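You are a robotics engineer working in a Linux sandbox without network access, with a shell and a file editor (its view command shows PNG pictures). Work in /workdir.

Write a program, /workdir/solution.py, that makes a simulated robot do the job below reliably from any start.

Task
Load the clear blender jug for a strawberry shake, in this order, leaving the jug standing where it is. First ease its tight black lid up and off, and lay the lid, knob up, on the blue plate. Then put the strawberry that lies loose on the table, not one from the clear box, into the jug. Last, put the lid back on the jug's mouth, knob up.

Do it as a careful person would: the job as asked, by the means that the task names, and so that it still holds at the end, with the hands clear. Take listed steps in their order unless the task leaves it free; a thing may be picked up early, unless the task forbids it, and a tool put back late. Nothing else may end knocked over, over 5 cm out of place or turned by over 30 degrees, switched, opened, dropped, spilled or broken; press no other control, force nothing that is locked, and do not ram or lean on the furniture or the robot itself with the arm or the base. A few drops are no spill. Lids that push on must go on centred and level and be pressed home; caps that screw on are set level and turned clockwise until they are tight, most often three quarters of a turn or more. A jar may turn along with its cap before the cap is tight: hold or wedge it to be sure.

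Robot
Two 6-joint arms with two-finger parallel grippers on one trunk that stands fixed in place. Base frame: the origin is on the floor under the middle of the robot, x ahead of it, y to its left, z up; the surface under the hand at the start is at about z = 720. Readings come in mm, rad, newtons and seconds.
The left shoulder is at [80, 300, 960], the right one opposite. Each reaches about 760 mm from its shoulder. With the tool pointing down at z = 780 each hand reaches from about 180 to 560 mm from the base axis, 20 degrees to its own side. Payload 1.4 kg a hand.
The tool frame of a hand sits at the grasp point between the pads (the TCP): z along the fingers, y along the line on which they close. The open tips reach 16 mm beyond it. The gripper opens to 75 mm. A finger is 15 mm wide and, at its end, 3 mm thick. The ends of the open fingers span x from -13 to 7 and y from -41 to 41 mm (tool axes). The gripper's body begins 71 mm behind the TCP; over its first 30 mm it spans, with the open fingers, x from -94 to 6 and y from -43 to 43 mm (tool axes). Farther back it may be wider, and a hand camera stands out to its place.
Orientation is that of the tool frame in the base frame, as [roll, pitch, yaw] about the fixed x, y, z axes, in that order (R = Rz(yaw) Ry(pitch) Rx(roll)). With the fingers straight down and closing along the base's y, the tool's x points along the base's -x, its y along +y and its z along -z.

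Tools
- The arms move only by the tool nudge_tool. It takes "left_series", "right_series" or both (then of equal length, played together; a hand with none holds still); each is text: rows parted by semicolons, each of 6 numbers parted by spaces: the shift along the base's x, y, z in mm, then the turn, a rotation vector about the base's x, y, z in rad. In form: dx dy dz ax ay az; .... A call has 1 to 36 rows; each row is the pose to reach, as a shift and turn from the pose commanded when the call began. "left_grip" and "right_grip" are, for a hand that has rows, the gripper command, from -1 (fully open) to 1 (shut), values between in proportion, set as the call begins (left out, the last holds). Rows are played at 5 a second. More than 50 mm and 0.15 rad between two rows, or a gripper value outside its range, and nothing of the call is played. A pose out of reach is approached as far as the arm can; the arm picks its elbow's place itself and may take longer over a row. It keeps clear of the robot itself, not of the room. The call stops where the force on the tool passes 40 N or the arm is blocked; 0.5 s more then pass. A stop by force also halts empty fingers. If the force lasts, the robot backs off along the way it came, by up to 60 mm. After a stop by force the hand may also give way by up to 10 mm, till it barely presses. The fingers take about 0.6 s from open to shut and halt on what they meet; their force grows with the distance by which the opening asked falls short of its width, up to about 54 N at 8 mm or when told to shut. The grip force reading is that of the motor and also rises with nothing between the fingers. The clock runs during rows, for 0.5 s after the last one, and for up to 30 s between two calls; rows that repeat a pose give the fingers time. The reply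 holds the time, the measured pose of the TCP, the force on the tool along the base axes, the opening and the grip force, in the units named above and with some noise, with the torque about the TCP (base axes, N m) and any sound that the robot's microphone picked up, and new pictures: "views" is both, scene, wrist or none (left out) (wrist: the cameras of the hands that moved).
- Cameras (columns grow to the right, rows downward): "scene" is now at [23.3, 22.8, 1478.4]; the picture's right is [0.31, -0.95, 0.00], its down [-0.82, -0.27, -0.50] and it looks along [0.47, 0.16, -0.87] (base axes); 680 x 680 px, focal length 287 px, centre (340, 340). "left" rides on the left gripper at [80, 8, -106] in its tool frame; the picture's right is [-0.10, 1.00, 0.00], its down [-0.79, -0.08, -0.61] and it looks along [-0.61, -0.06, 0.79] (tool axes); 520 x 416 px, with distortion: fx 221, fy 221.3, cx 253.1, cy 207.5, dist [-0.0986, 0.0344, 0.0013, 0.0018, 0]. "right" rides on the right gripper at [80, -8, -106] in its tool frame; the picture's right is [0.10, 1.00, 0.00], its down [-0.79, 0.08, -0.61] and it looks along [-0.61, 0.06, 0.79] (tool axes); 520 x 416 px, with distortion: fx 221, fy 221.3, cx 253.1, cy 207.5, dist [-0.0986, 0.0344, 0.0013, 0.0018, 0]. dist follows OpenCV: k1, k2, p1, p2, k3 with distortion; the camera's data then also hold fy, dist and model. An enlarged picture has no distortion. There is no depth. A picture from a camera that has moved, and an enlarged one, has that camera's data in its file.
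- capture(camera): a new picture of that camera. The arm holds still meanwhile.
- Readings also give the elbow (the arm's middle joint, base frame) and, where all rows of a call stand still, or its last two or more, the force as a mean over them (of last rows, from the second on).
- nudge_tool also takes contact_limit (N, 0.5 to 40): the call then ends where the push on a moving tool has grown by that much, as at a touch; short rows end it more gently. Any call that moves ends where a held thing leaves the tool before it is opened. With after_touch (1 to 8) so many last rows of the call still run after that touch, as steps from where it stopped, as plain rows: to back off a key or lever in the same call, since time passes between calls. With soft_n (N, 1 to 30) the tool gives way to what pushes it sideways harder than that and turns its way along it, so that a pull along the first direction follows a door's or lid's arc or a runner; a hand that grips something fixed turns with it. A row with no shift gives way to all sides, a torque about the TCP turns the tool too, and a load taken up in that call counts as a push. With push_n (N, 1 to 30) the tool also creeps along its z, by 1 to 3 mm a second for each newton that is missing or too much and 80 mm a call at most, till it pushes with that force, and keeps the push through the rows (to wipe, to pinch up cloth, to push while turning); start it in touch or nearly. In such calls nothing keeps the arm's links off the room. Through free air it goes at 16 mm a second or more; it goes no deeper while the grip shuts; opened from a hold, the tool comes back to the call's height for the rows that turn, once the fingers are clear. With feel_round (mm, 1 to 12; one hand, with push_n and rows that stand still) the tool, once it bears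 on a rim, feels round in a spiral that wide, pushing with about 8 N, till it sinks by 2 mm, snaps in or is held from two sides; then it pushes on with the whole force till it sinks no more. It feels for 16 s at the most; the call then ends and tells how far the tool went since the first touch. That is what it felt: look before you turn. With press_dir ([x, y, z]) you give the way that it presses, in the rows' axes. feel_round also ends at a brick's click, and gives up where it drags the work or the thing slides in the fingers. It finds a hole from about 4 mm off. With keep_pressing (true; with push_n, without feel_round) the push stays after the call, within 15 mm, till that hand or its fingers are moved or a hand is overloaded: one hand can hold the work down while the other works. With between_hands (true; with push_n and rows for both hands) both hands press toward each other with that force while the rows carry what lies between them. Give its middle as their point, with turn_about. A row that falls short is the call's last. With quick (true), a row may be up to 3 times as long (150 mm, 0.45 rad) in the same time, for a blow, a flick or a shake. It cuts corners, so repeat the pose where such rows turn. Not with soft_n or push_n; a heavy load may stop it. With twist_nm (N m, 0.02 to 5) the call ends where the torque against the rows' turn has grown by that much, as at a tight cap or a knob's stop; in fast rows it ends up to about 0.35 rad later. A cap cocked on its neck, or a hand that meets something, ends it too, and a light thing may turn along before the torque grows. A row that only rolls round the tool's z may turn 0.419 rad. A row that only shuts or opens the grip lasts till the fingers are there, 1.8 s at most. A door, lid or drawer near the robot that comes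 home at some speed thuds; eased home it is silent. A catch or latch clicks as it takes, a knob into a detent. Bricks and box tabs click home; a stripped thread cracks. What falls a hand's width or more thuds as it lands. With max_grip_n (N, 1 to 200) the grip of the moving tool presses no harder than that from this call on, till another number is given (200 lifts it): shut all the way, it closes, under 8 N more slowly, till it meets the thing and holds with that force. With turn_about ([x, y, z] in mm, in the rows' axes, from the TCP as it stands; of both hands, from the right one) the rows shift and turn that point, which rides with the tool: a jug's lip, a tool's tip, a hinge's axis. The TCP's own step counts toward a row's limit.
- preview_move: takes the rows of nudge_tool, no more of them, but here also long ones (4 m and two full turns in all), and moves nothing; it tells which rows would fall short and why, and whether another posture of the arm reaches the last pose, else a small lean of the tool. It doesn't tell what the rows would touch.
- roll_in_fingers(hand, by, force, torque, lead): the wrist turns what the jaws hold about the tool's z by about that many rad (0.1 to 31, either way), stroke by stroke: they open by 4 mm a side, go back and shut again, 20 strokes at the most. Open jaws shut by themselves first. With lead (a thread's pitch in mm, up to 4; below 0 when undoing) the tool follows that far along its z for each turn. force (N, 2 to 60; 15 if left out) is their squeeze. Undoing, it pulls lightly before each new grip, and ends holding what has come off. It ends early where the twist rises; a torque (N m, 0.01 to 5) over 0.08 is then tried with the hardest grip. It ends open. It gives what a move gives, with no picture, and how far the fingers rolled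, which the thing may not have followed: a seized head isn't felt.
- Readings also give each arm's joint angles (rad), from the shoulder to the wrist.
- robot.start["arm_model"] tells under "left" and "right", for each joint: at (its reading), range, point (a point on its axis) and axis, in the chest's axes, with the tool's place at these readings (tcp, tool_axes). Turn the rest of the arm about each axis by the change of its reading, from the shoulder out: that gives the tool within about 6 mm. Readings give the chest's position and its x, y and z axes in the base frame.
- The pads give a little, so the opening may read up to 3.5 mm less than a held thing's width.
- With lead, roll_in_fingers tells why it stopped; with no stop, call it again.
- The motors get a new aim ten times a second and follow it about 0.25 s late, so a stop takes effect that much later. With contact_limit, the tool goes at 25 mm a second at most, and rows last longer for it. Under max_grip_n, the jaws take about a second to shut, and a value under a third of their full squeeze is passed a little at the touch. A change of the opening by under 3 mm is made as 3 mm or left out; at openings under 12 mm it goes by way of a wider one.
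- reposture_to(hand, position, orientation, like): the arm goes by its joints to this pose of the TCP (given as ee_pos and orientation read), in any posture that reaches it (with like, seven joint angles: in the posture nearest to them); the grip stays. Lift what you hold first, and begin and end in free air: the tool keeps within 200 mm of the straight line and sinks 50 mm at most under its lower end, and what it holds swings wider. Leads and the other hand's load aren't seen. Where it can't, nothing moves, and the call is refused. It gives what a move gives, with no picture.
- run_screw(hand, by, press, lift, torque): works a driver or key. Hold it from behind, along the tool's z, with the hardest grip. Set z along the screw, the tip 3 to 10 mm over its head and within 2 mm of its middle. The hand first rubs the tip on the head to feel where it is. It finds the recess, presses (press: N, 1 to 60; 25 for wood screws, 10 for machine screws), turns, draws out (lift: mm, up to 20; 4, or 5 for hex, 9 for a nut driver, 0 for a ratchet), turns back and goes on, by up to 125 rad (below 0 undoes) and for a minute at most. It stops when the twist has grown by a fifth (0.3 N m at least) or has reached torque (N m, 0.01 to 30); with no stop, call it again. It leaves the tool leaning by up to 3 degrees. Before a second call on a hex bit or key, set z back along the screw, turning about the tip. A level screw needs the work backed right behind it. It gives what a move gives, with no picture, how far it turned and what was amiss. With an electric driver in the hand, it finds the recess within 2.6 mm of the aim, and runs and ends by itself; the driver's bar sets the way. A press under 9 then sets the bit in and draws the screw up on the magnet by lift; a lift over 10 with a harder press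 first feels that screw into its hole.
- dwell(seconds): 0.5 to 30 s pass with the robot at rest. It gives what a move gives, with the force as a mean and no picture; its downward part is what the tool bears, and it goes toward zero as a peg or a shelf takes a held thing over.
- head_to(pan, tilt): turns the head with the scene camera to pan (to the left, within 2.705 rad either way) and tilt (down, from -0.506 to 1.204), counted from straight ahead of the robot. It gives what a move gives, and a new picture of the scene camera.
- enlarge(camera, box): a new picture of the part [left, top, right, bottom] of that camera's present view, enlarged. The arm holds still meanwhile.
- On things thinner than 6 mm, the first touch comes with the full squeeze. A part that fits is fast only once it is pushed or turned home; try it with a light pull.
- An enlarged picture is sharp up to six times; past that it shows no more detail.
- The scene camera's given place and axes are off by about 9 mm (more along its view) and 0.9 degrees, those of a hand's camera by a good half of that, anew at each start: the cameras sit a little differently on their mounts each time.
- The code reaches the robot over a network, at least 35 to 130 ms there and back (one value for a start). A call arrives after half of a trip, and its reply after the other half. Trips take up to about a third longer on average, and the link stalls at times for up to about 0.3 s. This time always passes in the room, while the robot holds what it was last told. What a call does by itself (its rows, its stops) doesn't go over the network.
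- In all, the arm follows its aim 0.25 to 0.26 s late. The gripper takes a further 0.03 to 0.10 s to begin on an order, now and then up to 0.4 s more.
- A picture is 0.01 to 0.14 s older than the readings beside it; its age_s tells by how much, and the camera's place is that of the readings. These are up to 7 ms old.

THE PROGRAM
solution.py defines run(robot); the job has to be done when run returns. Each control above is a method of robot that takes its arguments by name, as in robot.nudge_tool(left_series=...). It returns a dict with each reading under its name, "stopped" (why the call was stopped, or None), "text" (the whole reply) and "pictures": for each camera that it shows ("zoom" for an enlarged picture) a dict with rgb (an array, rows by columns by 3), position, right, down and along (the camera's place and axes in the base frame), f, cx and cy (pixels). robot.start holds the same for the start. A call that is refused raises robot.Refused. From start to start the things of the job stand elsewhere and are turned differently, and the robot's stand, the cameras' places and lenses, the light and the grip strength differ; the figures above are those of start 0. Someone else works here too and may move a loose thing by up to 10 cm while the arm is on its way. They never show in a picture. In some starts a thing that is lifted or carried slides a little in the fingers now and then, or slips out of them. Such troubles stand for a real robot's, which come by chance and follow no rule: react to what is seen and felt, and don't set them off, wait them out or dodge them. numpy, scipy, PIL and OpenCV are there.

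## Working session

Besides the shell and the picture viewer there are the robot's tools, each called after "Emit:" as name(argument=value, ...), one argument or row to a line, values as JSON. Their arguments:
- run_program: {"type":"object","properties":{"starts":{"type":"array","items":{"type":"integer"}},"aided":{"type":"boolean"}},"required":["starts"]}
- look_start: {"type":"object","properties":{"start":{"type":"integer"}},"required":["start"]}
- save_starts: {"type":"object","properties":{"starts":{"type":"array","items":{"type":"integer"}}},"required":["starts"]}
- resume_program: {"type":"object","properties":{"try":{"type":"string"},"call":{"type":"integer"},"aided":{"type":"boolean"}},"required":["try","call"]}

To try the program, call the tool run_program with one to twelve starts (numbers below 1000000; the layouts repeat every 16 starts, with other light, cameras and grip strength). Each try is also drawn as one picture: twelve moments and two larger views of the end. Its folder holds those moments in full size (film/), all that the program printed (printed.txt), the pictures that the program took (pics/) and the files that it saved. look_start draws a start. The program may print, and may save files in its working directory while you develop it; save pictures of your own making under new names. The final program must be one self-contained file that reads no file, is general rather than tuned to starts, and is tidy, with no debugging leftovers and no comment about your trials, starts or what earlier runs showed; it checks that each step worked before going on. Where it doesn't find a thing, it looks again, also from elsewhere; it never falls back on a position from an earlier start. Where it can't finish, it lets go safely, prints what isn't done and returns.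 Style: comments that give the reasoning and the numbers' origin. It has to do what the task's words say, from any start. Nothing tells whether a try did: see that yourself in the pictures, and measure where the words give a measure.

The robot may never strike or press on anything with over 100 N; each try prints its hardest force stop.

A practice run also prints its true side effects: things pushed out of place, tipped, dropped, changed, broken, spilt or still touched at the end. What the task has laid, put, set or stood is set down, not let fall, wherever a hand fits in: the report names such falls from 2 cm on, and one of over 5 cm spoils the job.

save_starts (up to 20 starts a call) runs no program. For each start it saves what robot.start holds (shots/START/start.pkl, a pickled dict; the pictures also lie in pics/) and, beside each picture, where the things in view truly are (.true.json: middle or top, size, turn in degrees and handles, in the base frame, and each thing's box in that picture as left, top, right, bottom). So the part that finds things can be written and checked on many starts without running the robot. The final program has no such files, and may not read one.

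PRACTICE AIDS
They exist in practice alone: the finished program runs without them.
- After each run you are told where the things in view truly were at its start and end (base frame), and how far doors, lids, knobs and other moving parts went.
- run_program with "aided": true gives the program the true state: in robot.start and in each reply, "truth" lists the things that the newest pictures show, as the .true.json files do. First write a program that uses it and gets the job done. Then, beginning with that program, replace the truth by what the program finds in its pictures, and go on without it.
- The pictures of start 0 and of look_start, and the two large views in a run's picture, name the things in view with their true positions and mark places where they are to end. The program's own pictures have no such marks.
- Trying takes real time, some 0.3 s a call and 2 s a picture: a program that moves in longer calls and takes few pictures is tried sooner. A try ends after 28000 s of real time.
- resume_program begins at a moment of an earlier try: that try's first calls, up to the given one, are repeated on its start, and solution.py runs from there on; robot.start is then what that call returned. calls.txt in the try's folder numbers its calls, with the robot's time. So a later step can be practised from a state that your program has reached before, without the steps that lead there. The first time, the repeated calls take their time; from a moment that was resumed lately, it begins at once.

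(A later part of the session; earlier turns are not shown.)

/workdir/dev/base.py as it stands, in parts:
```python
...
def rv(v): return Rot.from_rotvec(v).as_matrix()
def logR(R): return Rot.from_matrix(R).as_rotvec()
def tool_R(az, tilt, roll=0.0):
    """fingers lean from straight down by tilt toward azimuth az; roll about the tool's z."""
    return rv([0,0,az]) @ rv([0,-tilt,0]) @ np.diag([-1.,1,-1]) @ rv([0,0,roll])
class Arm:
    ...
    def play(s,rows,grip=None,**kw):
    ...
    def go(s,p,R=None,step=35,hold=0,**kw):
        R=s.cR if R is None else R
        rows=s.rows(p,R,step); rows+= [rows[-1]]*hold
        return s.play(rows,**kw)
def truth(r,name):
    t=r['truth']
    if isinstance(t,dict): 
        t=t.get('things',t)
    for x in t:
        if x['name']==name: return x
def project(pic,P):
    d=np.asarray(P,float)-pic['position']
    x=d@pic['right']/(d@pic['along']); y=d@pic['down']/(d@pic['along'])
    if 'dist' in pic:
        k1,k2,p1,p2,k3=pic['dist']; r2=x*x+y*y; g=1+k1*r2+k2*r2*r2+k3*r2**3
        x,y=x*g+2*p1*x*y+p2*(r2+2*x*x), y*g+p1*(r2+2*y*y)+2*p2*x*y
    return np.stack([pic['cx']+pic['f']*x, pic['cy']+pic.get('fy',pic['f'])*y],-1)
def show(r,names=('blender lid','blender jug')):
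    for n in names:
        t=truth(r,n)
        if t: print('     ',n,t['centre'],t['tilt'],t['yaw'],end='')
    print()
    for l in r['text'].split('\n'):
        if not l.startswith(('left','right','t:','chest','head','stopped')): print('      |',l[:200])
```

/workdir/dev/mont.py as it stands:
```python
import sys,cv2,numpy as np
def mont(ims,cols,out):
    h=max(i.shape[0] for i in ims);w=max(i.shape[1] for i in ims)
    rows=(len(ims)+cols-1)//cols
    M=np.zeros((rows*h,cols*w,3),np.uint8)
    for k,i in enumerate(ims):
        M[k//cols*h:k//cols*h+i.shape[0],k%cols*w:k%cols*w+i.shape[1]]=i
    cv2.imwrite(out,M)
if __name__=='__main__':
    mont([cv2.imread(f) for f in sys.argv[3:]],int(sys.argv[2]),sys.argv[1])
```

Emit:
run_program(
  starts=[14],
  aided=true,
)

```text
start 14: the program ran to its end; ended at 32 s after 25 calls; force stops 0; side effects: blender lid is still touched; picture: runs/005_start14/film.png
truly, at the start (base frame, mm): blender lid middle [482.0, -12.0, 932.0], turned -93.0 degrees; side plate middle [481.0, 291.0, 730.0], turned 121.0 degrees; strawberry middle [503.0, -352.0, 742.0], turned -127.0 degrees; blender jug middle [481.0, -37.0, 823.0], turned -93.0 degrees; dough ball middle [755.0, 182.0, 753.0]; pastry board middle [750.0, 180.0, 728.0], turned -88.0 degrees
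truly, at the end (base frame, mm): blender lid middle [475.0, 0.0, 964.0], turned -97.0 degrees; side plate middle [481.0, 291.0, 730.0], turned 121.0 degrees; strawberry middle [503.0, -352.0, 742.0], turned -127.0 degrees; blender jug middle [480.0, -32.0, 823.0], turned -97.0 degrees; dough ball middle [755.0, 182.0, 753.0]; pastry board middle [750.0, 180.0, 728.0], turned -88.0 degrees
934.0] 1 -97.0      blender jug [483.0, -35.0, 823.0] 0 -96.0
left t 19.2 cmd [479.59 -10.22 960.  ] p [483.1 -14.8 968.3] dR [-1.37 -1.95 -0.28] f [-3.5  2.1 -1.5] tq [-0.07, -0.18, -0.02] w 51.0 56.2 stop None
      blender lid [484.0, -6.0, 935.0] 2 -97.0      blender jug [483.0, -35.0, 823.0] 0 -96.0
left t 20.6 cmd [479.59 -10.22 965.  ] p [482.2 -14.2 969.3] dR [-1.06 -1.32 -0.18] f [-3.1  1.4 -2.3] tq [-0.03, -0.15, 0.0] w 51.0 56.0 stop None
      blender lid [482.0, -5.0, 936.0] 3 -97.0      blender jug [482.0, -34.0, 823.0] 0 -96.0
left t 22.0 cmd [479.59 -10.22 970.  ] p [480.5 -13.1 970.8] dR [-0.72 -0.72 -0.2 ] f [-3.9  1.  -2.9] tq [-0.04, -0.07, 0.04] w 51.0 56.1 stop None
      blender lid [480.0, -4.0, 937.0] 4 -97.0      blender jug [481.0, -33.0, 823.0] 0 -97.0
left t 23.3 cmd [479.59 -10.22 975.  ] p [479.6 -12.3 974. ] dR [-0.54 -0.35 -0.17] f [-3.3  1.3 -2.6] tq [-0.06, -0.15, -0.01] w 51.0 55.8 stop None
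      blender lid [479.0, -3.0, 940.0] 4 -97.0      blender jug [480.0, -32.0, 823.0] 0 -97.0
left t 24.7 cmd [479.59 -10.22 980.  ] p [477.8 -11.1 975.5] dR [-0.17  0.22 -0.21] f [-2.2  1.4 -2.6] tq [-0.04, -0.13, -0.01] w 51.0 55.9 stop None
      blender lid [477.0, -2.0, 942.0] 5 -97.0      blender jug [480.0, -32.0, 823.0] 0 -97.0
left t 26.1 cmd [479.59 -10.22 985.  ] p [475.1  -9.3 976.6] dR [ 0.44  1.05 -0.2 ] f [-1.6  1.6 -3.5] tq [-0.04, -0.06, -0.04] w 51.0 56.3 stop None
      blender lid [474.0, 1.0, 943.0] 6 -97.0      blender jug [480.0, -32.0, 823.0] 0 -97.0
left t 27.4 cmd [479.59 -10.22 990.  ] p [475.8  -9.3 983.1] dR [ 0.34  0.99 -0.24] f [-2.6  1.3 -2.9] tq [-0.09, -0.02, -0.01] w 51.0 55.9 stop None
      blender lid [474.0, 0.0, 950.0] 6 -97.0      blender jug [480.0, -32.0, 823.0] 0 -97.0
left t 28.8 cmd [479.59 -10.22 995.  ] p [475.7  -9.3 987.9] dR [ 0.44  1.05 -0.2 ] f [-3.5  2.  -2. ] tq [-0.06, -0.04, -0.06] w 51.0 56.2 stop None
      blender lid [474.0, 0.0, 954.0] 6 -97.0      blender jug [480.0, -32.0, 823.0] 0 -97.0
left t 30.2 cmd [ 479.59  -10.22 1000.  ] p [476.2  -9.7 993.5] dR [ 0.31  0.87 -0.15] f [-2.8  1.3 -2.3] tq [-0.06, -0.02, -0.02] w 51.0 55.7 stop None
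      blender lid [475.0, 0.0, 960.0] 6 -97.0      blender jug [480.0, -32.0, 823.0] 0 -97.0
left t 31.5 cmd [ 479.59  -10.22 1005.  ] p [476.   -9.6 997.8] dR [ 0.38  0.96 -0.2 ] f [-3.4  2.9 -4.2] tq [-0.06, -0.02, -0.06] w 51.0 56.2 stop None
      blender lid [475.0, 0.0, 964.0] 6 -97.0      blender jug [480.0, -32.0, 823.0] 0 -97.0
```

```bash
cd /workdir; cat runs/005_start14/printed.txt | head -30
```

```text
left t 1.4 cmd [ 399.   298.3 1009.6] p [ 399.6  299.  1010.9] dR [-0.01 -1.09 -0.  ] f [-7.4  0.4 -3.5] tq [-0.02, -0.11, 0.02] w 75.0 0.1 stop None
left t 3.9 cmd [479.59 -10.22 992.  ] p [477.4  -7.6 994.4] dR [-0.33  0.41  0.18] f [ 1.5 -0.4  1.1] tq [0.06, 0.1, 0.06] w 75.0 0.0 stop None
left t 4.9 cmd [479.59 -10.22 987.  ] p [480.2  -9.3 993.1] dR [-0.7  -0.24  0.14] f [ 1.5 -1.5  1.9] tq [0.02, 0.04, 0.02] w 75.0 0.0 stop None
left t 5.8 cmd [479.59 -10.22 982.  ] p [479.7  -9.6 988.5] dR [-0.77 -0.33  0.14] f [0.7 0.3 2.9] tq [-0.02, 0.04, 0.04] w 75.0 0.1 stop None
left t 6.8 cmd [479.59 -10.22 977.  ] p [479.6  -9.2 983.8] dR [-0.7  -0.24  0.14] f [-0.2 -0.3  1.7] tq [0.01, 0.08, 0.01] w 75.0 0.1 stop None
left t 7.8 cmd [479.59 -10.22 972.  ] p [479.5  -9.7 977.7] dR [-0.7  -0.24  0.14] f [ 1.  -1.   1.8] tq [-0.02, 0.06, 0.01] w 75.0 0.1 stop None
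left t 8.7 cmd [479.59 -10.22 967.  ] p [479.7  -9.5 974.2] dR [-0.8  -0.38  0.14] f [0.7 0.  1.7] tq [0.02, 0.08, 0.02] w 75.0 0.0 stop None
left t 9.7 cmd [479.59 -10.22 962.  ] p [479.5  -9.4 969.7] dR [-0.77 -0.33  0.14] f [0.2 0.  1.9] tq [0.02, 0.1, 0.02] w 75.0 0.1 stop None
left t 10.6 cmd [479.59 -10.22 957.  ] p [481.  -10.8 966.4] dR [-0.98 -0.75  0.11] f [ 0.6 -0.8  3.5] tq [-0.01, 0.12, -0.02] w 75.0 0.0 stop None
left t 11.6 cmd [479.59 -10.22 952.  ] p [482.9 -11.8 966.1] dR [-1.32 -1.28  0.03] f [ 1.5 -0.5  2.4] tq [0.06, 0.06, 0.01] w 75.0 0.1 stop None
left t 12.5 cmd [479.59 -10.22 947.  ] p [485.6 -13.3 965.8] dR [-1.77 -2.3   0.11] f [ 1.  -0.7  4.7] tq [0.09, 0.05, 0.03] w 75.0 0.1 stop None
left t 13.5 cmd [479.59 -10.22 942.  ] p [489.4 -15.3 965.7] dR [-2.37 -3.56  0.12] f [ 2.2 -1.2  4.2] tq [0.08, 0.04, 0.04] w 75.0 0.1 stop None
left t 15.0 cmd [479.59 -10.22 945.  ] p [487.3 -18.4 965.8] dR [-2.57 -3.56 -0.39] f [-0.8  0.4  3.2] tq [0.0, -0.2, 0.02] w 51.0 55.7 stop None
      blender lid [489.0, -9.0, 932.0] 0 -97.0      blender jug [483.0, -35.0, 823.0] 0 -96.0
left t 16.4 cmd [479.59 -10.22 950.  ] p [487.  -17.4 966.2] dR [-2.4  -3.33 -0.33] f [-4.2  1.2  0.9] tq [-0.09, -0.21, -0.05] w 51.0 56.1 stop None
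      blender lid [488.0, -9.0, 933.0] 0 -97.0      blender jug [483.0, -35.0, 823.0] 0 -96.0
left t 17.9 cmd [479.59 -10.22 955.  ] p [485.1 -16.5 967.1] dR [-1.85 -2.59 -0.39] f [-4.5  3.3 -0.6] tq [-0.12, -0.22, -0.08] w 51.0 55.6 stop None
      blender lid [486.0, -7.0, 934.0] 1 -97.0      blender jug [483.0, -35.0, 823.0] 0 -96.0
left t 19.2 cmd [479.59 -10.22 960.  ] p [483.1 -14.8 968.3] dR [-1.37 -1.95 -0.28] f [-3.5  2.1 -1.5] tq [-0.07, -0.18, -0.02] w 51.0 56.2 stop None
      blender lid [484.0, -6.0, 935.0] 2 -97.0      blender jug [483.0, -35.0, 823.0] 0 -96.0
left t 20.6 cmd [479.59 -10.22 965.  ] p [482.2 -14.2 969.3] dR [-1.06 -1.32 -0.18] f [-3.1  1.4 -2.3] tq [-0.03, -0.15, 0.0] w 51.0 56.0 stop None
      blender lid [482.0, -5.0, 936.0] 3 -97.0      blender jug [482.0, -34.0, 823.0] 0 -96.0
left t 22.0 cmd [479.59 -10.22 970.  ] p [480.5 -13.1 970.8] dR [-0.72 -0.72 -0.2 ] f [-3.9  1.  -2.9] tq [-0.04, -0.07, 0.04] w 51.0 56.1 stop None
      blender lid [480.0, -4.0, 937.0] 4 -97.0      blender jug [481.0, -33.0, 823.0] 0 -97.0
left t 23.3 cmd [479.59 -10.22 975.  ] p [479.6 -12.3 974. ] dR [-0.54 -0.35 -0.17] f [-3.3  1.3 -2.6] tq [-0.06, -0.15, -0.01] w 51.0 55.8 stop None
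      blender lid [479.0, -3.0, 940.0] 4 -97.0      blender jug [480.0, -32.0, 823.0] 0 -97.0
left t 24.7 cmd [479.59 -10.22 980.  ] p [477.8 -11.1 975.5] dR [-0.17  0.22 -0.21] f [-2.2  1.4 -2.6] tq [-0.04, -0.13, -0.01] w 51.0 55.9 stop None
      blender lid [477.0, -2.0, 942.0] 5 -97.0      blender jug [480.0, -32.0, 823.0] 0 -97.0
left t 26.1 cmd [479.59 -10.22 985.  ] p [475.1  -9.3 976.6] dR [ 0.44  1.05 -0.2 ] f [-1.6  1.6 -3.5] tq [-0.04, -0.06, -0.04] w 51.0 56.3 stop None
      blender lid [474.0, 1.0, 943.0] 6 -97.0      blender jug [480.0, -32.0, 823.0] 0 -97.0
```

```bash
cd /workdir; cat >> dev/base.py <<'E'
J=[0,1,3,4,5,6]
class Kin:
    def __init__(s,start,side):
        m=start['arm_model'][side]; o=np.array(start['chest position']); C=np.array(start['chest axes']).T
        s.at=np.array(m['at'])[J]; s.lim=np.array(m['range'])[J]
        s.pt=np.array(m['point'])[J]@C.T+o; s.ax=np.array(m['axis'])[J]@C.T; s.ax/=np.linalg.norm(s.ax,axis=1)[:,None]
        s.tcp=C@m['tcp']+o; s.R0=Rot.from_matrix(C@np.array(m['tool_axes']).T).as_matrix()
    def fk(s,q,jac=False):
        R=np.eye(3); t=np.zeros(3); P=[];W=[]
        for a,p,d in zip(s.ax,s.pt,q-s.at):
            P.append(R@p+t); W.append(R@a); Q=rv(a*d); t=R@(p-Q@p)+t; R=R@Q
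        p=R@s.tcp+t
        if jac:
            W=np.array(W); return p,R@s.R0,np.c_[np.cross(W,p-np.array(P)),W].T
        return p,R@s.R0
    def ik(s,p,R,q=None):
        q=s.at.copy() if q is None else q.copy(); w=np.array([1,1,1,200,200,200.])
        for _ in range(60):
            a,B,Jm=s.fk(q,True); e=np.r_[p-a,logR(R@B.T)]*w
            if np.linalg.norm(e)<.02: break
            Jm=Jm*w[:,None]; d=np.linalg.solve(Jm.T@Jm+25*np.eye(6),Jm.T@e)
            q=np.clip(q+d*min(1,.3/np.abs(d).max()),s.lim[:,0],s.lim[:,1])
        return q,np.linalg.norm(e)
E
cat > dev/t.py <<'E'
from base import *
import json
for s in range(16):
    st=pickle.load(open(f'/workdir/shots/{s}/start.pkl','rb'))
    T={t['name']:t for t in json.load(open(f'/workdir/shots/{s}/pics/000_scene.true.json'))['things']}
    out=[]
    for side,name,z in (('left','blender lid',965),('left','blender lid',1030),('left','side plate',765),('left','side plate',1030),('right','blender lid',880),('right','blender lid',990),('right','strawberry',745),('right','strawberry',990)):
        K=Kin(st,side); c=np.array(T[name]['centre']); c[2]=z; d=c-K.pt[0]; az=np.arctan2(d[1],d[0])
        ok=[]
        for t in range(0,91,5):
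            q,e=K.ik(c,tool_R(az,np.radians(t)))
            if e<.5 and (q-K.lim[:,0]).min()>.08 and (K.lim[:,1]-q).min()>.08 and q[2]<2.9 and q[2]>.1: ok.append(t)
        out.append(f"{side[0]} {name.split()[-1][:5]} {z} r{np.hypot(*d[:2]):.0f} {ok[0] if ok else None}-{ok[-1] if ok else None}")
    print(s,' | '.join(out))
E
cd dev; python3 t.py
```

```text
0 l lid 965 r458 15-90 | l lid 1030 r458 20-90 | l plate 765 r331 0-60 | l plate 1030 r331 10-90 | r lid 880 r497 10-85 | r lid 990 r497 20-90 | r straw 745 r404 0-65 | r straw 990 r404 10-90
1 l lid 965 r523 25-90 | l lid 1030 r523 35-90 | l plate 765 r442 0-70 | l plate 1030 r442 20-90 | r lid 880 r575 30-90 | r lid 990 r575 40-90 | r straw 745 r580 25-85 | r straw 990 r580 40-90
2 l lid 965 r623 45-90 | l lid 1030 r623 50-90 | l plate 765 r486 0-75 | l plate 1030 r486 25-90 | r lid 880 r669 50-90 | r lid 990 r669 60-90 | r straw 745 r473 0-70 | r straw 990 r473 20-90
3 l lid 965 r553 30-90 | l lid 1030 r553 40-90 | l plate 765 r364 0-60 | l plate 1030 r364 10-90 | r lid 880 r497 10-85 | r lid 990 r497 20-90 | r straw 745 r488 0-75 | r straw 990 r488 20-90
4 l lid 965 r547 30-90 | l lid 1030 r547 35-90 | l plate 765 r410 0-65 | l plate 1030 r410 15-90 | r lid 880 r487 10-85 | r lid 990 r487 20-90 | r straw 745 r484 0-70 | r straw 990 r484 20-90
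5 l lid 965 r600 40-90 | l lid 1030 r600 50-90 | l plate 765 r376 0-65 | l plate 1030 r376 15-90 | r lid 880 r600 35-90 | r lid 990 r600 45-90 | r straw 745 r410 0-65 | r straw 990 r410 10-90
6 l lid 965 r493 20-90 | l lid 1030 r493 25-90 | l plate 765 r383 0-65 | l plate 1030 r383 15-90 | r lid 880 r437 0-80 | r lid 990 r437 15-90 | r straw 745 r356 0-60 | r straw 990 r356 5-85
7 l lid 965 r497 20-90 | l lid 1030 r497 30-90 | l plate 765 r403 0-65 | l plate 1030 r403 15-90 | r lid 880 r529 15-90 | r lid 990 r529 30-90 | r straw 745 r346 0-60 | r straw 990 r346 5-85
8 l lid 965 r485 15-90 | l lid 1030 r485 25-90 | l plate 765 r386 0-65 | l plate 1030 r386 15-90 | r lid 880 r493 10-85 | r lid 990 r493 20-90 | r straw 745 r448 0-70 | r straw 990 r448 15-90
9 l lid 965 r598 40-90 | l lid 1030 r598 45-90 | l plate 765 r450 0-70 | l plate 1030 r450 20-90 | r lid 880 r464 5-85 | r lid 990 r464 15-90 | r straw 745 r402 0-65 | r straw 990 r402 10-90
10 l lid 965 r601 40-90 | l lid 1030 r601 50-90 | l plate 765 r416 0-65 | l plate 1030 r416 15-90 | r lid 880 r503 10-85 | r lid 990 r503 25-90 | r straw 745 r417 0-65 | r straw 990 r417 10-90
11 l lid 965 r581 35-90 | l lid 1030 r581 45-90 | l plate 765 r422 0-65 | l plate 1030 r422 20-90 | r lid 880 r524 15-90 | r lid 990 r524 25-90 | r straw 745 r504 5-75 | r straw 990 r504 25-90
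12 l lid 965 r499 20-90 | l lid 1030 r499 30-90 | l plate 765 r458 0-70 | l plate 1030 r458 20-90 | r lid 880 r490 10-85 | r lid 990 r490 20-90 | r straw 745 r491 0-75 | r straw 990 r491 20-90
13 l lid 965 r559 30-90 | l lid 1030 r559 40-90 | l plate 765 r496 5-75 | l plate 1030 r496 30-90 | r lid 880 r605 35-90 | r lid 990 r605 45-90 | r straw 745 r466 0-70 | r straw 990 r466 15-90
14 l lid 965 r525 25-90 | l lid 1030 r525 35-90 | l plate 765 r421 0-65 | l plate 1030 r421 15-90 | r lid 880 r511 15-85 | r lid 990 r511 25-90 | r straw 745 r446 0-70 | r straw 990 r446 15-90
15 l lid 965 r526 25-90 | l lid 1030 r526 35-90 | l plate 765 r424 0-65 | l plate 1030 r424 20-90 | r lid 880 r532 20-90 | r lid 990 r532 30-90 | r straw 745 r478 0-70 | r straw 990 r478 20-90
```

```bash
cd /workdir; cat >> dev/base.py <<'E'
class Logged:
    def __init__(s,robot):
        s.r=robot; s.start=robot.start; s.Refused=robot.Refused; s.log=[('start',{},s.strip(robot.start))]
    def strip(s,r):
        d=dict(r)
        if 'pictures' in d: d['pictures']={k:{a:b for a,b in p.items() if a!='rgb'} for k,p in d['pictures'].items()}
        return d
    def __getattr__(s,n):
        def f(**k):
            r=getattr(s.r,n)(**k); s.log.append((n,k,s.strip(r))); pickle.dump(s.log,open('log.pkl','wb')); return r
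        return f
E
cat dev/base.py > solution.py; cat >> solution.py <<'E'
def run(robot):
    robot=Logged(robot)
    A=Arm(robot,'left'); K=Kin(robot.start,'left')
    lid=truth(robot.start,'blender lid'); c=np.array(lid['centre'])
    base=np.array([60,300,0]); d=c-base; az=np.arctan2(d[1],d[0]); u=np.array([np.cos(az),np.sin(az),0]); v=np.cross([0,0,1],u); z=np.array([0,0,1.])
    A.go(A.cp+[0,0,120])
    R=tool_R(az,np.radians(45))
    def jq():
        q,e=K.ik(A.cp,A.cR,A.q[J]); print('     dq',np.degrees(A.q[J]-q),'err uvz',np.array([u,v,z])@(A.p-A.cp))
    r=A.go(c-u*3+[0,0,110],R); jq()
    for dd in (z,u,v):
        for s in (-10,-10,5,5,5,5,10,-5,-5):
            A.go(A.cp+dd*s,R,step=5); jq()
    # dither
    for amp in (12,8,15):
        A.go(A.cp+[0,0,20],R);A.go(A.cp-[0,0,20],R); jq()
        rows=[]
        for k,f in enumerate((1,1,-.8,-.8,.6,.6,-.45,-.45,.3,.3,-.15,-.15,0)):
            rows.append(np.r_[(u+v+z)*amp*f,0,0,0])
        A.play(rows); jq()
E
```

```text
(no output)
```

Emit:
run_program(
  starts=[14],
  aided=true,
)

```text
start 14: the program ran to its end; ended at 41 s after 38 calls; force stops 0; side effects: none; picture: runs/006_start14/film.png
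truly, at the start (base frame, mm): blender lid middle [482.0, -12.0, 932.0], turned -93.0 degrees; side plate middle [481.0, 291.0, 730.0], turned 121.0 degrees; strawberry middle [503.0, -352.0, 742.0], turned -127.0 degrees; blender jug middle [481.0, -37.0, 823.0], turned -93.0 degrees; dough ball middle [755.0, 182.0, 753.0]; pastry board middle [750.0, 180.0, 728.0], turned -88.0 degrees
truly, at the end (base frame, mm): blender lid middle [482.0, -12.0, 932.0], turned -93.0 degrees; side plate middle [481.0, 291.0, 730.0], turned 121.0 degrees; strawberry middle [503.0, -352.0, 742.0], turned -127.0 degrees; blender jug middle [481.0, -37.0, 823.0], turned -93.0 degrees; dough ball middle [755.0, 182.0, 753.0]; pastry board middle [750.0, 180.0, 728.0], turned -88.0 degrees
0.01 -1.34 -5.5 ]
left t 25.4 cmd [ 485.53   -2.18 1042.  ] p [ 484.5   -3.7 1036.2] dR [0.44 0.7  0.4 ] f [ 0.6 -1.5  0.4] tq [0.07, 0.03, 0.07] w 75.0 0.1 stop None
     dq [0.25 0.5  0.16 0.18 0.44 0.53] err uvz [ 0.08 -1.84 -5.8 ]
left t 26.5 cmd [ 482.56   -6.2  1042.  ] p [ 483.5   -5.2 1036.4] dR [0.48 0.67 0.27] f [-1.4  1.1 -1.5] tq [0.01, 0.0, 0.03] w 75.0 0.1 stop None
     dq [-0.12  0.52  0.12  0.2   0.09  0.07] err uvz [ 0.16  1.36 -5.6 ]
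left t 27.4 cmd [ 479.59  -10.22 1042.  ] p [ 480.3  -10.  1036.6] dR [ 0.3   0.66 -0.08] f [0.6 0.2 0.7] tq [-0.01, 0.04, -0.06] w 75.0 0.1 stop None
     dq [-0.14  0.53 -0.01  0.21 -0.26  0.  ] err uvz [ 0.44  0.6  -5.4 ]
left t 28.2 cmd [ 479.59  -10.22 1062.  ] p [ 480.3   -9.6 1065.2] dR [-0.58 -0.54 -0.03] f [-4.   3.2 -3.1] tq [-0.04, -0.08, -0.05] w 75.0 0.0 stop None
left t 28.9 cmd [ 479.59  -10.22 1042.  ] p [ 479.7  -10.4 1037.7] dR [ 0.24  0.71 -0.17] f [ 4.2 -1.2  2.5] tq [0.04, 0.09, -0.06] w 75.0 0.1 stop None
     dq [-0.09  0.53 -0.18  0.38 -0.2   0.  ] err uvz [ 0.2  -0.08 -4.3 ]
left t 32.1 cmd [ 479.59  -10.22 1042.  ] p [ 479.1  -10.  1038.9] dR [0.07 0.34 0.03] f [-5.6  4.7 -3.6] tq [-0.01, -0.03, -0.01] w 75.0 0.0 stop None
     dq [ 0.03 -0.1   0.67 -0.3  -0.09  0.12] err uvz [-0.52 -0.12 -3.1 ]
left t 32.9 cmd [ 479.59  -10.22 1062.  ] p [ 478.3   -9.5 1066.1] dR [-0.58 -0.54  0.03] f [-7.9  6.2 -5.6] tq [-0.06, -0.09, -0.01] w 75.0 0.1 stop None
left t 33.6 cmd [ 479.59  -10.22 1042.  ] p [ 479.5   -9.6 1041. ] dR [0.07 0.34 0.14] f [ 5.1 -4.2  3.6] tq [0.06, 0.08, -0.01] w 75.0 0.1 stop None
     dq [-0.09  0.01 -0.    0.26 -0.09  0.12] err uvz [-0.44  0.44 -1.  ]
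left t 36.8 cmd [ 479.59  -10.22 1042.  ] p [ 479.2   -9.6 1039.5] dR [-0.    0.24  0.14] f [-3.1  3.2 -3.1] tq [-0.01, -0.02, -0.01] w 75.0 0.0 stop None
     dq [-0.09 -0.15  0.62 -0.3   0.03  0.18] err uvz [-0.68  0.27 -2.5 ]
left t 37.5 cmd [ 479.59  -10.22 1062.  ] p [ 479.5   -8.6 1067.9] dR [-0.65 -0.64  0.26] f [-8.   5.3 -5.2] tq [-0.02, -0.12, 0.04] w 75.0 0.0 stop None
left t 38.3 cmd [ 479.59  -10.22 1042.  ] p [ 479.5   -9.1 1038. ] dR [0.3  0.66 0.26] f [ 6.7 -4.2  4.7] tq [0.06, 0.1, -0.01] w 75.0 0.1 stop None
     dq [-0.09  0.24  0.22  0.26  0.03  0.18] err uvz [-0.73  0.85 -4.  ]
left t 41.4 cmd [ 479.59  -10.22 1042.  ] p [ 479.1   -9.4 1036.1] dR [0.3  0.66 0.14] f [-3.1  1.8 -3.4] tq [-0.07, -0.02, 0.02] w 75.0 0.0 stop None
     dq [-0.09  0.13  0.91 -0.31 -0.09  0.12] err uvz [-0.88  0.37 -5.9 ]
```

```bash
cd /workdir; ls runs/006_start14; grep dq runs/006_start14/printed.txt
```

```text
calls.txt
film
film.png
log.pkl
pics
printed.txt
solution.py
     dq [-0.14 -0.67  0.68  0.38 -0.26  0.41] err uvz [-4.14  0.57  0.7 ]
     dq [-0.14 -0.25 -0.23  0.35 -0.26  0.52] err uvz [-0.68  0.27  2.9 ]
     dq [-0.09  0.04 -0.25  0.42 -0.26  0.52] err uvz [-0.54 -0.26  0.  ]
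     dq [-0.09 -0.09  1.03 -0.43 -0.26  0.52] err uvz [-1.4  -0.27 -5.  ]
     dq [-0.09 -0.25  0.85 -0.62 -0.26  0.41] err uvz [-0.08 -0.04 -1.9 ]
     dq [-0.14 -0.44  0.91 -0.65 -0.26  0.41] err uvz [-0.42  0.08 -0.4 ]
     dq [-0.14 -0.67  0.68 -0.59 -0.26  0.41] err uvz [-0.3   0.42  2.7 ]
     dq [-0.14 -0.66  0.32 -0.43 -0.26  0.41] err uvz [-0.38  0.36  4.1 ]
     dq [-0.14 -0.36 -0.59  0.48 -0.26  0.41] err uvz [-0.66 -0.09  5.3 ]
     dq [-0.14 -0.1  -0.29  0.66 -0.26  0.4 ] err uvz [-1.28  0.07  1.3 ]
     dq [-0.14  0.6  -0.13  0.44 -0.26  0.41] err uvz [-0.18  0.33 -6.  ]
     dq [-0.14  0.69 -0.3   0.4  -0.26  0.41] err uvz [ 0.76 -0.03 -5.  ]
     dq [-0.14 -0.43  0.61 -0.08 -0.26  0.4 ] err uvz [-1.56  0.21  0.3 ]
     dq [-0.14 -0.6   0.77 -0.59 -0.26  0.41] err uvz [-0.64  0.11  1.6 ]
     dq [-0.09 -0.68  0.67 -0.63 -0.26  0.41] err uvz [-0.42 -0.38  2.8 ]
     dq [-0.09 -0.55  0.67 -0.59 -0.26  0.41] err uvz [-0.08 -0.04  2.3 ]
     dq [-0.14 -0.69  0.77 -0.66 -0.26  0.41] err uvz [0.02 0.59 2.9 ]
     dq [-0.14  0.68 -0.15  0.14 -0.26  0.41] err uvz [ 1.32  0.22 -4.9 ]
     dq [-0.09  0.64 -0.18  0.49 -0.26  0.41] err uvz [ 0.2  -0.08 -5.3 ]
     dq [-0.31  0.61 -0.07  0.36 -0.39 -0.12] err uvz [-0.06  1.52 -6.  ]
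     dq [-0.31  0.51  0.08  0.28 -0.34 -0.14] err uvz [-0.31  1.76 -5.5 ]
     dq [ 0.06  0.57 -0.01  0.33  0.01  0.21] err uvz [-0.11 -0.98 -5.6 ]
     dq [0.2  0.61 0.04 0.24 0.36 0.45] err uvz [-0.06 -1.34 -5.8 ]
     dq [0.29 0.52 0.01 0.26 0.48 0.51] err uvz [-0.04 -1.48 -5.8 ]
     dq [ 0.26  0.53 -0.01  0.27  0.54  0.52] err uvz [ 0.01 -1.34 -5.5 ]
     dq [0.25 0.5  0.16 0.18 0.44 0.53] err uvz [ 0.08 -1.84 -5.8 ]
     dq [-0.12  0.52  0.12  0.2   0.09  0.07] err uvz [ 0.16  1.36 -5.6 ]
     dq [-0.14  0.53 -0.01  0.21 -0.26  0.  ] err uvz [ 0.44  0.6  -5.4 ]
     dq [-0.09  0.53 -0.18  0.38 -0.2   0.  ] err uvz [ 0.2  -0.08 -4.3 ]
     dq [ 0.03 -0.1   0.67 -0.3  -0.09  0.12] err uvz [-0.52 -0.12 -3.1 ]
     dq [-0.09  0.01 -0.    0.26 -0.09  0.12] err uvz [-0.44  0.44 -1.  ]
     dq [-0.09 -0.15  0.62 -0.3   0.03  0.18] err uvz [-0.68  0.27 -2.5 ]
     dq [-0.09  0.24  0.22  0.26  0.03  0.18] err uvz [-0.73  0.85 -4.  ]
     dq [-0.09  0.13  0.91 -0.31 -0.09  0.12] err uvz [-0.88  0.37 -5.9 ]
```

```bash
cd /workdir; cat dev/base.py > solution.py; cat >> solution.py <<'E'
def azu(A,c):
    d=np.array(c)-[60,300 if A.side=='left' else -300,0]; az=np.arctan2(d[1],d[0]); return az,np.array([np.cos(az),np.sin(az),0])
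def zoomat(robot,cam,pic,P,half):
    m=project(pic,P); h=half if cam=='scene' else half*.8
    return robot.enlarge(camera=cam,box=[m[0]-half,m[1]-h,m[0]+half,m[1]+h])
def run(robot):
    robot=Logged(robot); sc=robot.start['pictures']['scene']
    A=Arm(robot,'left'); B=Arm(robot,'right'); Z=np.array([0,0,1.])
    c=np.array(truth(robot.start,'blender lid')['centre']); pl=np.array(truth(robot.start,'side plate')['centre']); sb=np.array(truth(robot.start,'strawberry')['centre'])
    az,u=azu(A,c); azb,ub=azu(B,c)
    A.go(A.cp+[0,0,120]); B.go(B.cp+[0,0,100])
    R=tool_R(az,np.radians(45))
    r=B.go(c-ub*130+[0,0,-15],tool_R(azb,np.radians(50)),views='wrist'); zoomat(robot,'right',r['pictures']['right'],c,90)
    r=A.go(c-u*3+[0,0,60],R,views='wrist')
    r=A.go(c-u*3+[0,0,24],R,step=8,hold=1,views='wrist')
    r=robot.capture(camera='right');zoomat(robot,'right',r['pictures']['right'],c,90)
    zoomat(robot,'scene',sc,c-Z*70,57)
    r=A.go(A.cp+[0,0,4],R,grip=1,hold=4,views='wrist'); show(r)
    zoomat(robot,'right',robot.capture(camera='right')['pictures']['right'],c,90)
    for i in range(4):
        r=A.go(A.cp+[0,0,10],R,step=2.5,hold=1,views='wrist'); show(r)
    r=A.go(A.cp+[0,0,20],R,step=5,hold=1,views='both'); show(r)
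    zoomat(robot,'right',robot.capture(camera='right')['pictures']['right'],c,90)
    zoomat(robot,'scene',sc,c-Z*70,57)
    azp,up=azu(A,pl); Rp=tool_R(azp,np.radians(45))
    r=A.go([pl[0],pl[1],A.cp[2]],Rp,step=25,views='both'); show(r)
    zoomat(robot,'scene',sc,c-Z*70,57)
    r=robot.capture(camera='right');zoomat(robot,'right',r['pictures']['right'],c,90)
    r=A.go([pl[0],pl[1],830],Rp,step=25,views='both'); show(r)
    for i in range(6):
        r=A.go(A.cp-Z*10,step=5,views='wrist'); show(r)
    r=A.go(A.cp,grip=-1,hold=4,views='both'); show(r)
    r=A.go(A.cp+Z*80,views='both'); show(r)
E
```

```text
(no output)
```

Emit:
run_program(
  starts=[14],
  aided=true,
)

```text
start 14: the program ran to its end; ended at 33 s after 33 calls; force stops 0; side effects: none; picture: runs/007_start14/film.png
truly, at the start (base frame, mm): blender lid middle [482.0, -12.0, 932.0], turned -93.0 degrees; side plate middle [481.0, 291.0, 730.0], turned 121.0 degrees; strawberry middle [503.0, -352.0, 742.0], turned -127.0 degrees; blender jug middle [481.0, -37.0, 823.0], turned -93.0 degrees; dough ball middle [755.0, 182.0, 753.0]; pastry board middle [750.0, 180.0, 728.0], turned -88.0 degrees
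truly, at the end (base frame, mm): blender lid middle [490.0, 292.0, 746.0], turned -58.0 degrees; side plate middle [481.0, 291.0, 730.0], turned 121.0 degrees; strawberry middle [503.0, -352.0, 742.0], turned -127.0 degrees; blender jug middle [482.0, -35.0, 823.0], turned -93.0 degrees; dough ball middle [755.0, 182.0, 753.0]; pastry board middle [750.0, 180.0, 728.0], turned -88.0 degrees; glass measuring jug middle [665.0, 643.0, 779.0], turned -33.0 degrees
f [-4.4  3.1 -3.7] tq [-0.1, -0.1, -0.01] w 50.8 55.6 stop None
      blender lid [481.0, -4.0, 981.0] 2 -93.0      blender jug [482.0, -35.0, 823.0] 0 -93.0
left t 22.3 cmd [ 481.  291. 1020.] p [ 479.5  290.1 1013. ] dR [0.27 1.68 0.04] f [ 2.6 -0.8 -0.9] tq [-0.02, 0.04, 0.08] w 50.8 55.9 stop None
      blender lid [483.0, 290.0, 982.0] 3 -58.0      blender jug [482.0, -35.0, 823.0] 0 -93.0
left t 24.6 cmd [481. 291. 830.] p [479.  290.5 829.7] dR [0.2  0.71 0.  ] f [ 1.  -0.5  3.1] tq [0.01, 0.14, 0.05] w 50.8 55.8 stop None
      blender lid [483.0, 291.0, 800.0] 2 -58.0      blender jug [482.0, -35.0, 823.0] 0 -93.0
left t 25.6 cmd [481. 291. 820.] p [479.1 290.3 819.5] dR [0.25 0.88 0.04] f [ 0.2 -0.9  1.7] tq [0.02, 0.05, 0.03] w 50.8 56.0 stop None
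      blender lid [483.0, 291.0, 790.0] 2 -58.0      blender jug [482.0, -35.0, 823.0] 0 -93.0
left t 26.6 cmd [481. 291. 810.] p [479.4 290.1 810.3] dR [0.25 0.76 0.04] f [-0.1 -0.7  1.2] tq [-0.01, 0.06, 0.02] w 50.8 55.6 stop None
      blender lid [484.0, 291.0, 780.0] 2 -58.0      blender jug [482.0, -35.0, 823.0] 0 -93.0
left t 27.5 cmd [481. 291. 800.] p [479. 290. 800.] dR [0.25 0.76 0.04] f [ 0.7 -0.3  1.2] tq [0.02, 0.09, 0.06] w 50.8 55.7 stop None
      blender lid [483.0, 291.0, 770.0] 2 -58.0      blender jug [482.0, -35.0, 823.0] 0 -93.0
left t 28.5 cmd [481. 291. 790.] p [478.9 290.1 790.4] dR [0.25 0.76 0.04] f [ 0.1 -0.6  2.4] tq [0.02, 0.04, 0.01] w 50.8 56.2 stop None
      blender lid [483.0, 291.0, 761.0] 2 -58.0      blender jug [482.0, -35.0, 823.0] 0 -93.0
left t 29.5 cmd [481. 291. 780.] p [479.4 290.4 780.3] dR [0.25 0.88 0.04] f [-0.2  0.1  1.2] tq [0.01, 0.1, 0.05] w 50.8 55.8 stop None
      blender lid [484.0, 291.0, 751.0] 2 -58.0      blender jug [482.0, -35.0, 823.0] 0 -93.0
left t 30.4 cmd [481. 291. 770.] p [484.1 290.6 775.8] dR [ 0.21 -0.5  -0.07] f [-1.3 -0.4  3.2] tq [0.03, 0.07, 0.08] w 50.8 55.7 stop None
      blender lid [490.0, 291.0, 746.0] 1 -58.0      blender jug [482.0, -35.0, 823.0] 0 -93.0
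left t 32.2 cmd [481. 291. 770.] p [484.5 290.6 775.6] dR [ 0.29 -0.67  0.01] f [-0.2 -1.1  2.9] tq [0.02, 0.04, 0.03] w 74.8 0.0 stop None
      blender lid [490.0, 292.0, 746.0] 0 -58.0      blender jug [482.0, -35.0, 823.0] 0 -93.0
left t 33.4 cmd [481. 291. 850.] p [477.2 290.7 843.9] dR [ 0.25  0.82 -0.02] f [ 0.8 -0.5 -3.8] tq [-0.02, -0.1, 0.03] w 74.8 0.0 stop None
      blender lid [490.0, 292.0, 746.0] 0 -58.0      blender jug [482.0, -35.0, 823.0] 0 -93.0
```

```bash
cd /workdir; head -22 runs/007_start14/printed.txt; ls runs/007_start14/pics/*.png | xargs -n1 basename | tr '\n' ' '
```

```text
left t 1.4 cmd [ 399.   298.3 1009.6] p [ 399.3  299.  1011.1] dR [-0.01 -1.09 -0.  ] f [-7.5  0.4 -3.6] tq [-0.02, -0.1, 0.02] w 75.0 0.1 stop None
right t 2.5 cmd [ 398.  -302.1  987.4] p [ 396.4 -302.6  979.6] dR [-0.01  1.09 -0.06] f [-0.1  0.7 -2.8] tq [0.03, -0.06, -0.01] w 75.0 0.1 stop None
right t 4.9 cmd [374.62 -85.28 917.  ] p [374.4 -84.6 921.8] dR [0.8  0.17 0.09] f [0.3 0.8 2.8] tq [0.03, 0.13, 0.0] w 75.0 0.1 stop None
left t 7.5 cmd [479.59 -10.22 992.  ] p [477.5  -8.9 993.8] dR [-0.23  0.27  0.23] f [-5.8  5.6 -2.5] tq [0.01, 0.11, 0.01] w 75.0 0.1 stop None
left t 9.2 cmd [479.59 -10.22 956.  ] p [481.3 -11.6 966.3] dR [-0.94 -0.77  0.15] f [ 0.6 -0.7  2.1] tq [0.01, 0.1, 0.02] w 75.0 0.0 stop None
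left t 11.0 cmd [479.59 -10.22 960.  ] p [480.3 -13.5 966.7] dR [-0.95 -0.91 -0.34] f [-0.3  0.7  1.5] tq [0.0, -0.04, 0.0] w 50.8 55.9 stop None
      blender lid [487.0, -8.0, 933.0] 1 -94.0      blender jug [481.0, -35.0, 823.0] 0 -94.0
left t 12.7 cmd [479.59 -10.22 970.  ] p [477.6 -11.2 968.1] dR [-0.2   0.04 -0.3 ] f [-3.8  2.3 -1.9] tq [-0.06, -0.13, -0.02] w 50.8 56.1 stop None
      blender lid [483.0, -6.0, 934.0] 1 -94.0      blender jug [482.0, -35.0, 823.0] 0 -94.0
left t 14.2 cmd [479.59 -10.22 980.  ] p [476.  -10.  975.2] dR [ 0.24  0.71 -0.34] f [-3.   2.1 -3.3] tq [-0.03, -0.07, -0.02] w 50.8 56.1 stop None
      blender lid [481.0, -5.0, 941.0] 2 -94.0      blender jug [482.0, -35.0, 823.0] 0 -93.0
left t 15.8 cmd [479.59 -10.22 990.  ] p [475.3  -9.4 982.9] dR [ 0.54  0.98 -0.26] f [-3.2  2.3 -2.1] tq [-0.06, -0.02, -0.04] w 50.8 56.4 stop None
      blender lid [480.0, -4.0, 949.0] 3 -94.0      blender jug [482.0, -35.0, 823.0] 0 -93.0
left t 17.4 cmd [ 479.59  -10.22 1000.  ] p [475.5  -9.3 993.3] dR [ 0.58  1.03 -0.26] f [-2.9  2.4 -2.2] tq [-0.08, -0.06, -0.02] w 50.8 56.1 stop None
      blender lid [480.0, -4.0, 959.0] 3 -94.0      blender jug [482.0, -35.0, 823.0] 0 -93.0
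left t 18.9 cmd [ 479.59  -10.22 1020.  ] p [ 476.    -9.1 1015.7] dR [ 0.44  0.84 -0.26] f [-4.4  3.1 -3.7] tq [-0.1, -0.1, -0.01] w 50.8 55.6 stop None
      blender lid [481.0, -4.0, 981.0] 2 -93.0      blender jug [482.0, -35.0, 823.0] 0 -93.0
left t 22.3 cmd [ 481.  291. 1020.] p [ 479.5  290.1 1013. ] dR [0.27 1.68 0.04] f [ 2.6 -0.8 -0.9] tq [-0.02, 0.04, 0.08] w 50.8 55.9 stop None
      blender lid [483.0, 290.0, 982.0] 3 -58.0      blender jug [482.0, -35.0, 823.0] 0 -93.0
left t 24.6 cmd [481. 291. 830.] p [479.  290.5 829.7] dR [0.2  0.71 0.  ] f [ 1.  -0.5  3.1] tq [0.01, 0.14, 0.05] w 50.8 55.8 stop None
      blender lid [483.0, 291.0, 800.0] 2 -58.0      blender jug [482.0, -35.0, 823.0] 0 -93.0
left t 25.6 cmd [481. 291. 820.] p [479.1 290.3 819.5] dR [0.25 0.88 0.04] f [ 0.2 -0.9  1.7] tq [0.02, 0.05, 0.03] w 50.8 56.0 stop None
000_left.png 000_right.png 000_scene.png 003_right.png 004_zoom.png 005_left.png 007_left.png 008_right.png 009_zoom.png 010_zoom.png 011_left.png 012_right.png 013_zoom.png 014_left.png 016_left.png 017_left.png 018_left.png 019_left.png 019_scene.png 020_right.png 021_zoom.png 022_zoom.png 023_left.png 023_scene.png 024_zoom.png 025_right.png 026_zoom.png 027_left.png 027_scene.png 028_left.png 029_left.png 030_left.png 031_left.png 032_left.png 033_left.png 035_left.png 035_scene.png 036_left.png 036_scene.png 
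```

```bash
cd /workdir/runs/007_start14/pics; python3 - <<'E'
import sys; sys.path.insert(0,'/workdir/dev')
from mont import *
mont([cv2.imread(f+'.png')[::-1,::-1] for f in '009_zoom 013_zoom 021_zoom 011_left 019_left 026_zoom 027_left 033_left 036_left'.split()],3,'/workdir/dev/m.png')
mont([cv2.imread(f+'.png') for f in '010_zoom 022_zoom 024_zoom'.split()],3,'/workdir/dev/m1.png')
E
```

```text
(no output)
```

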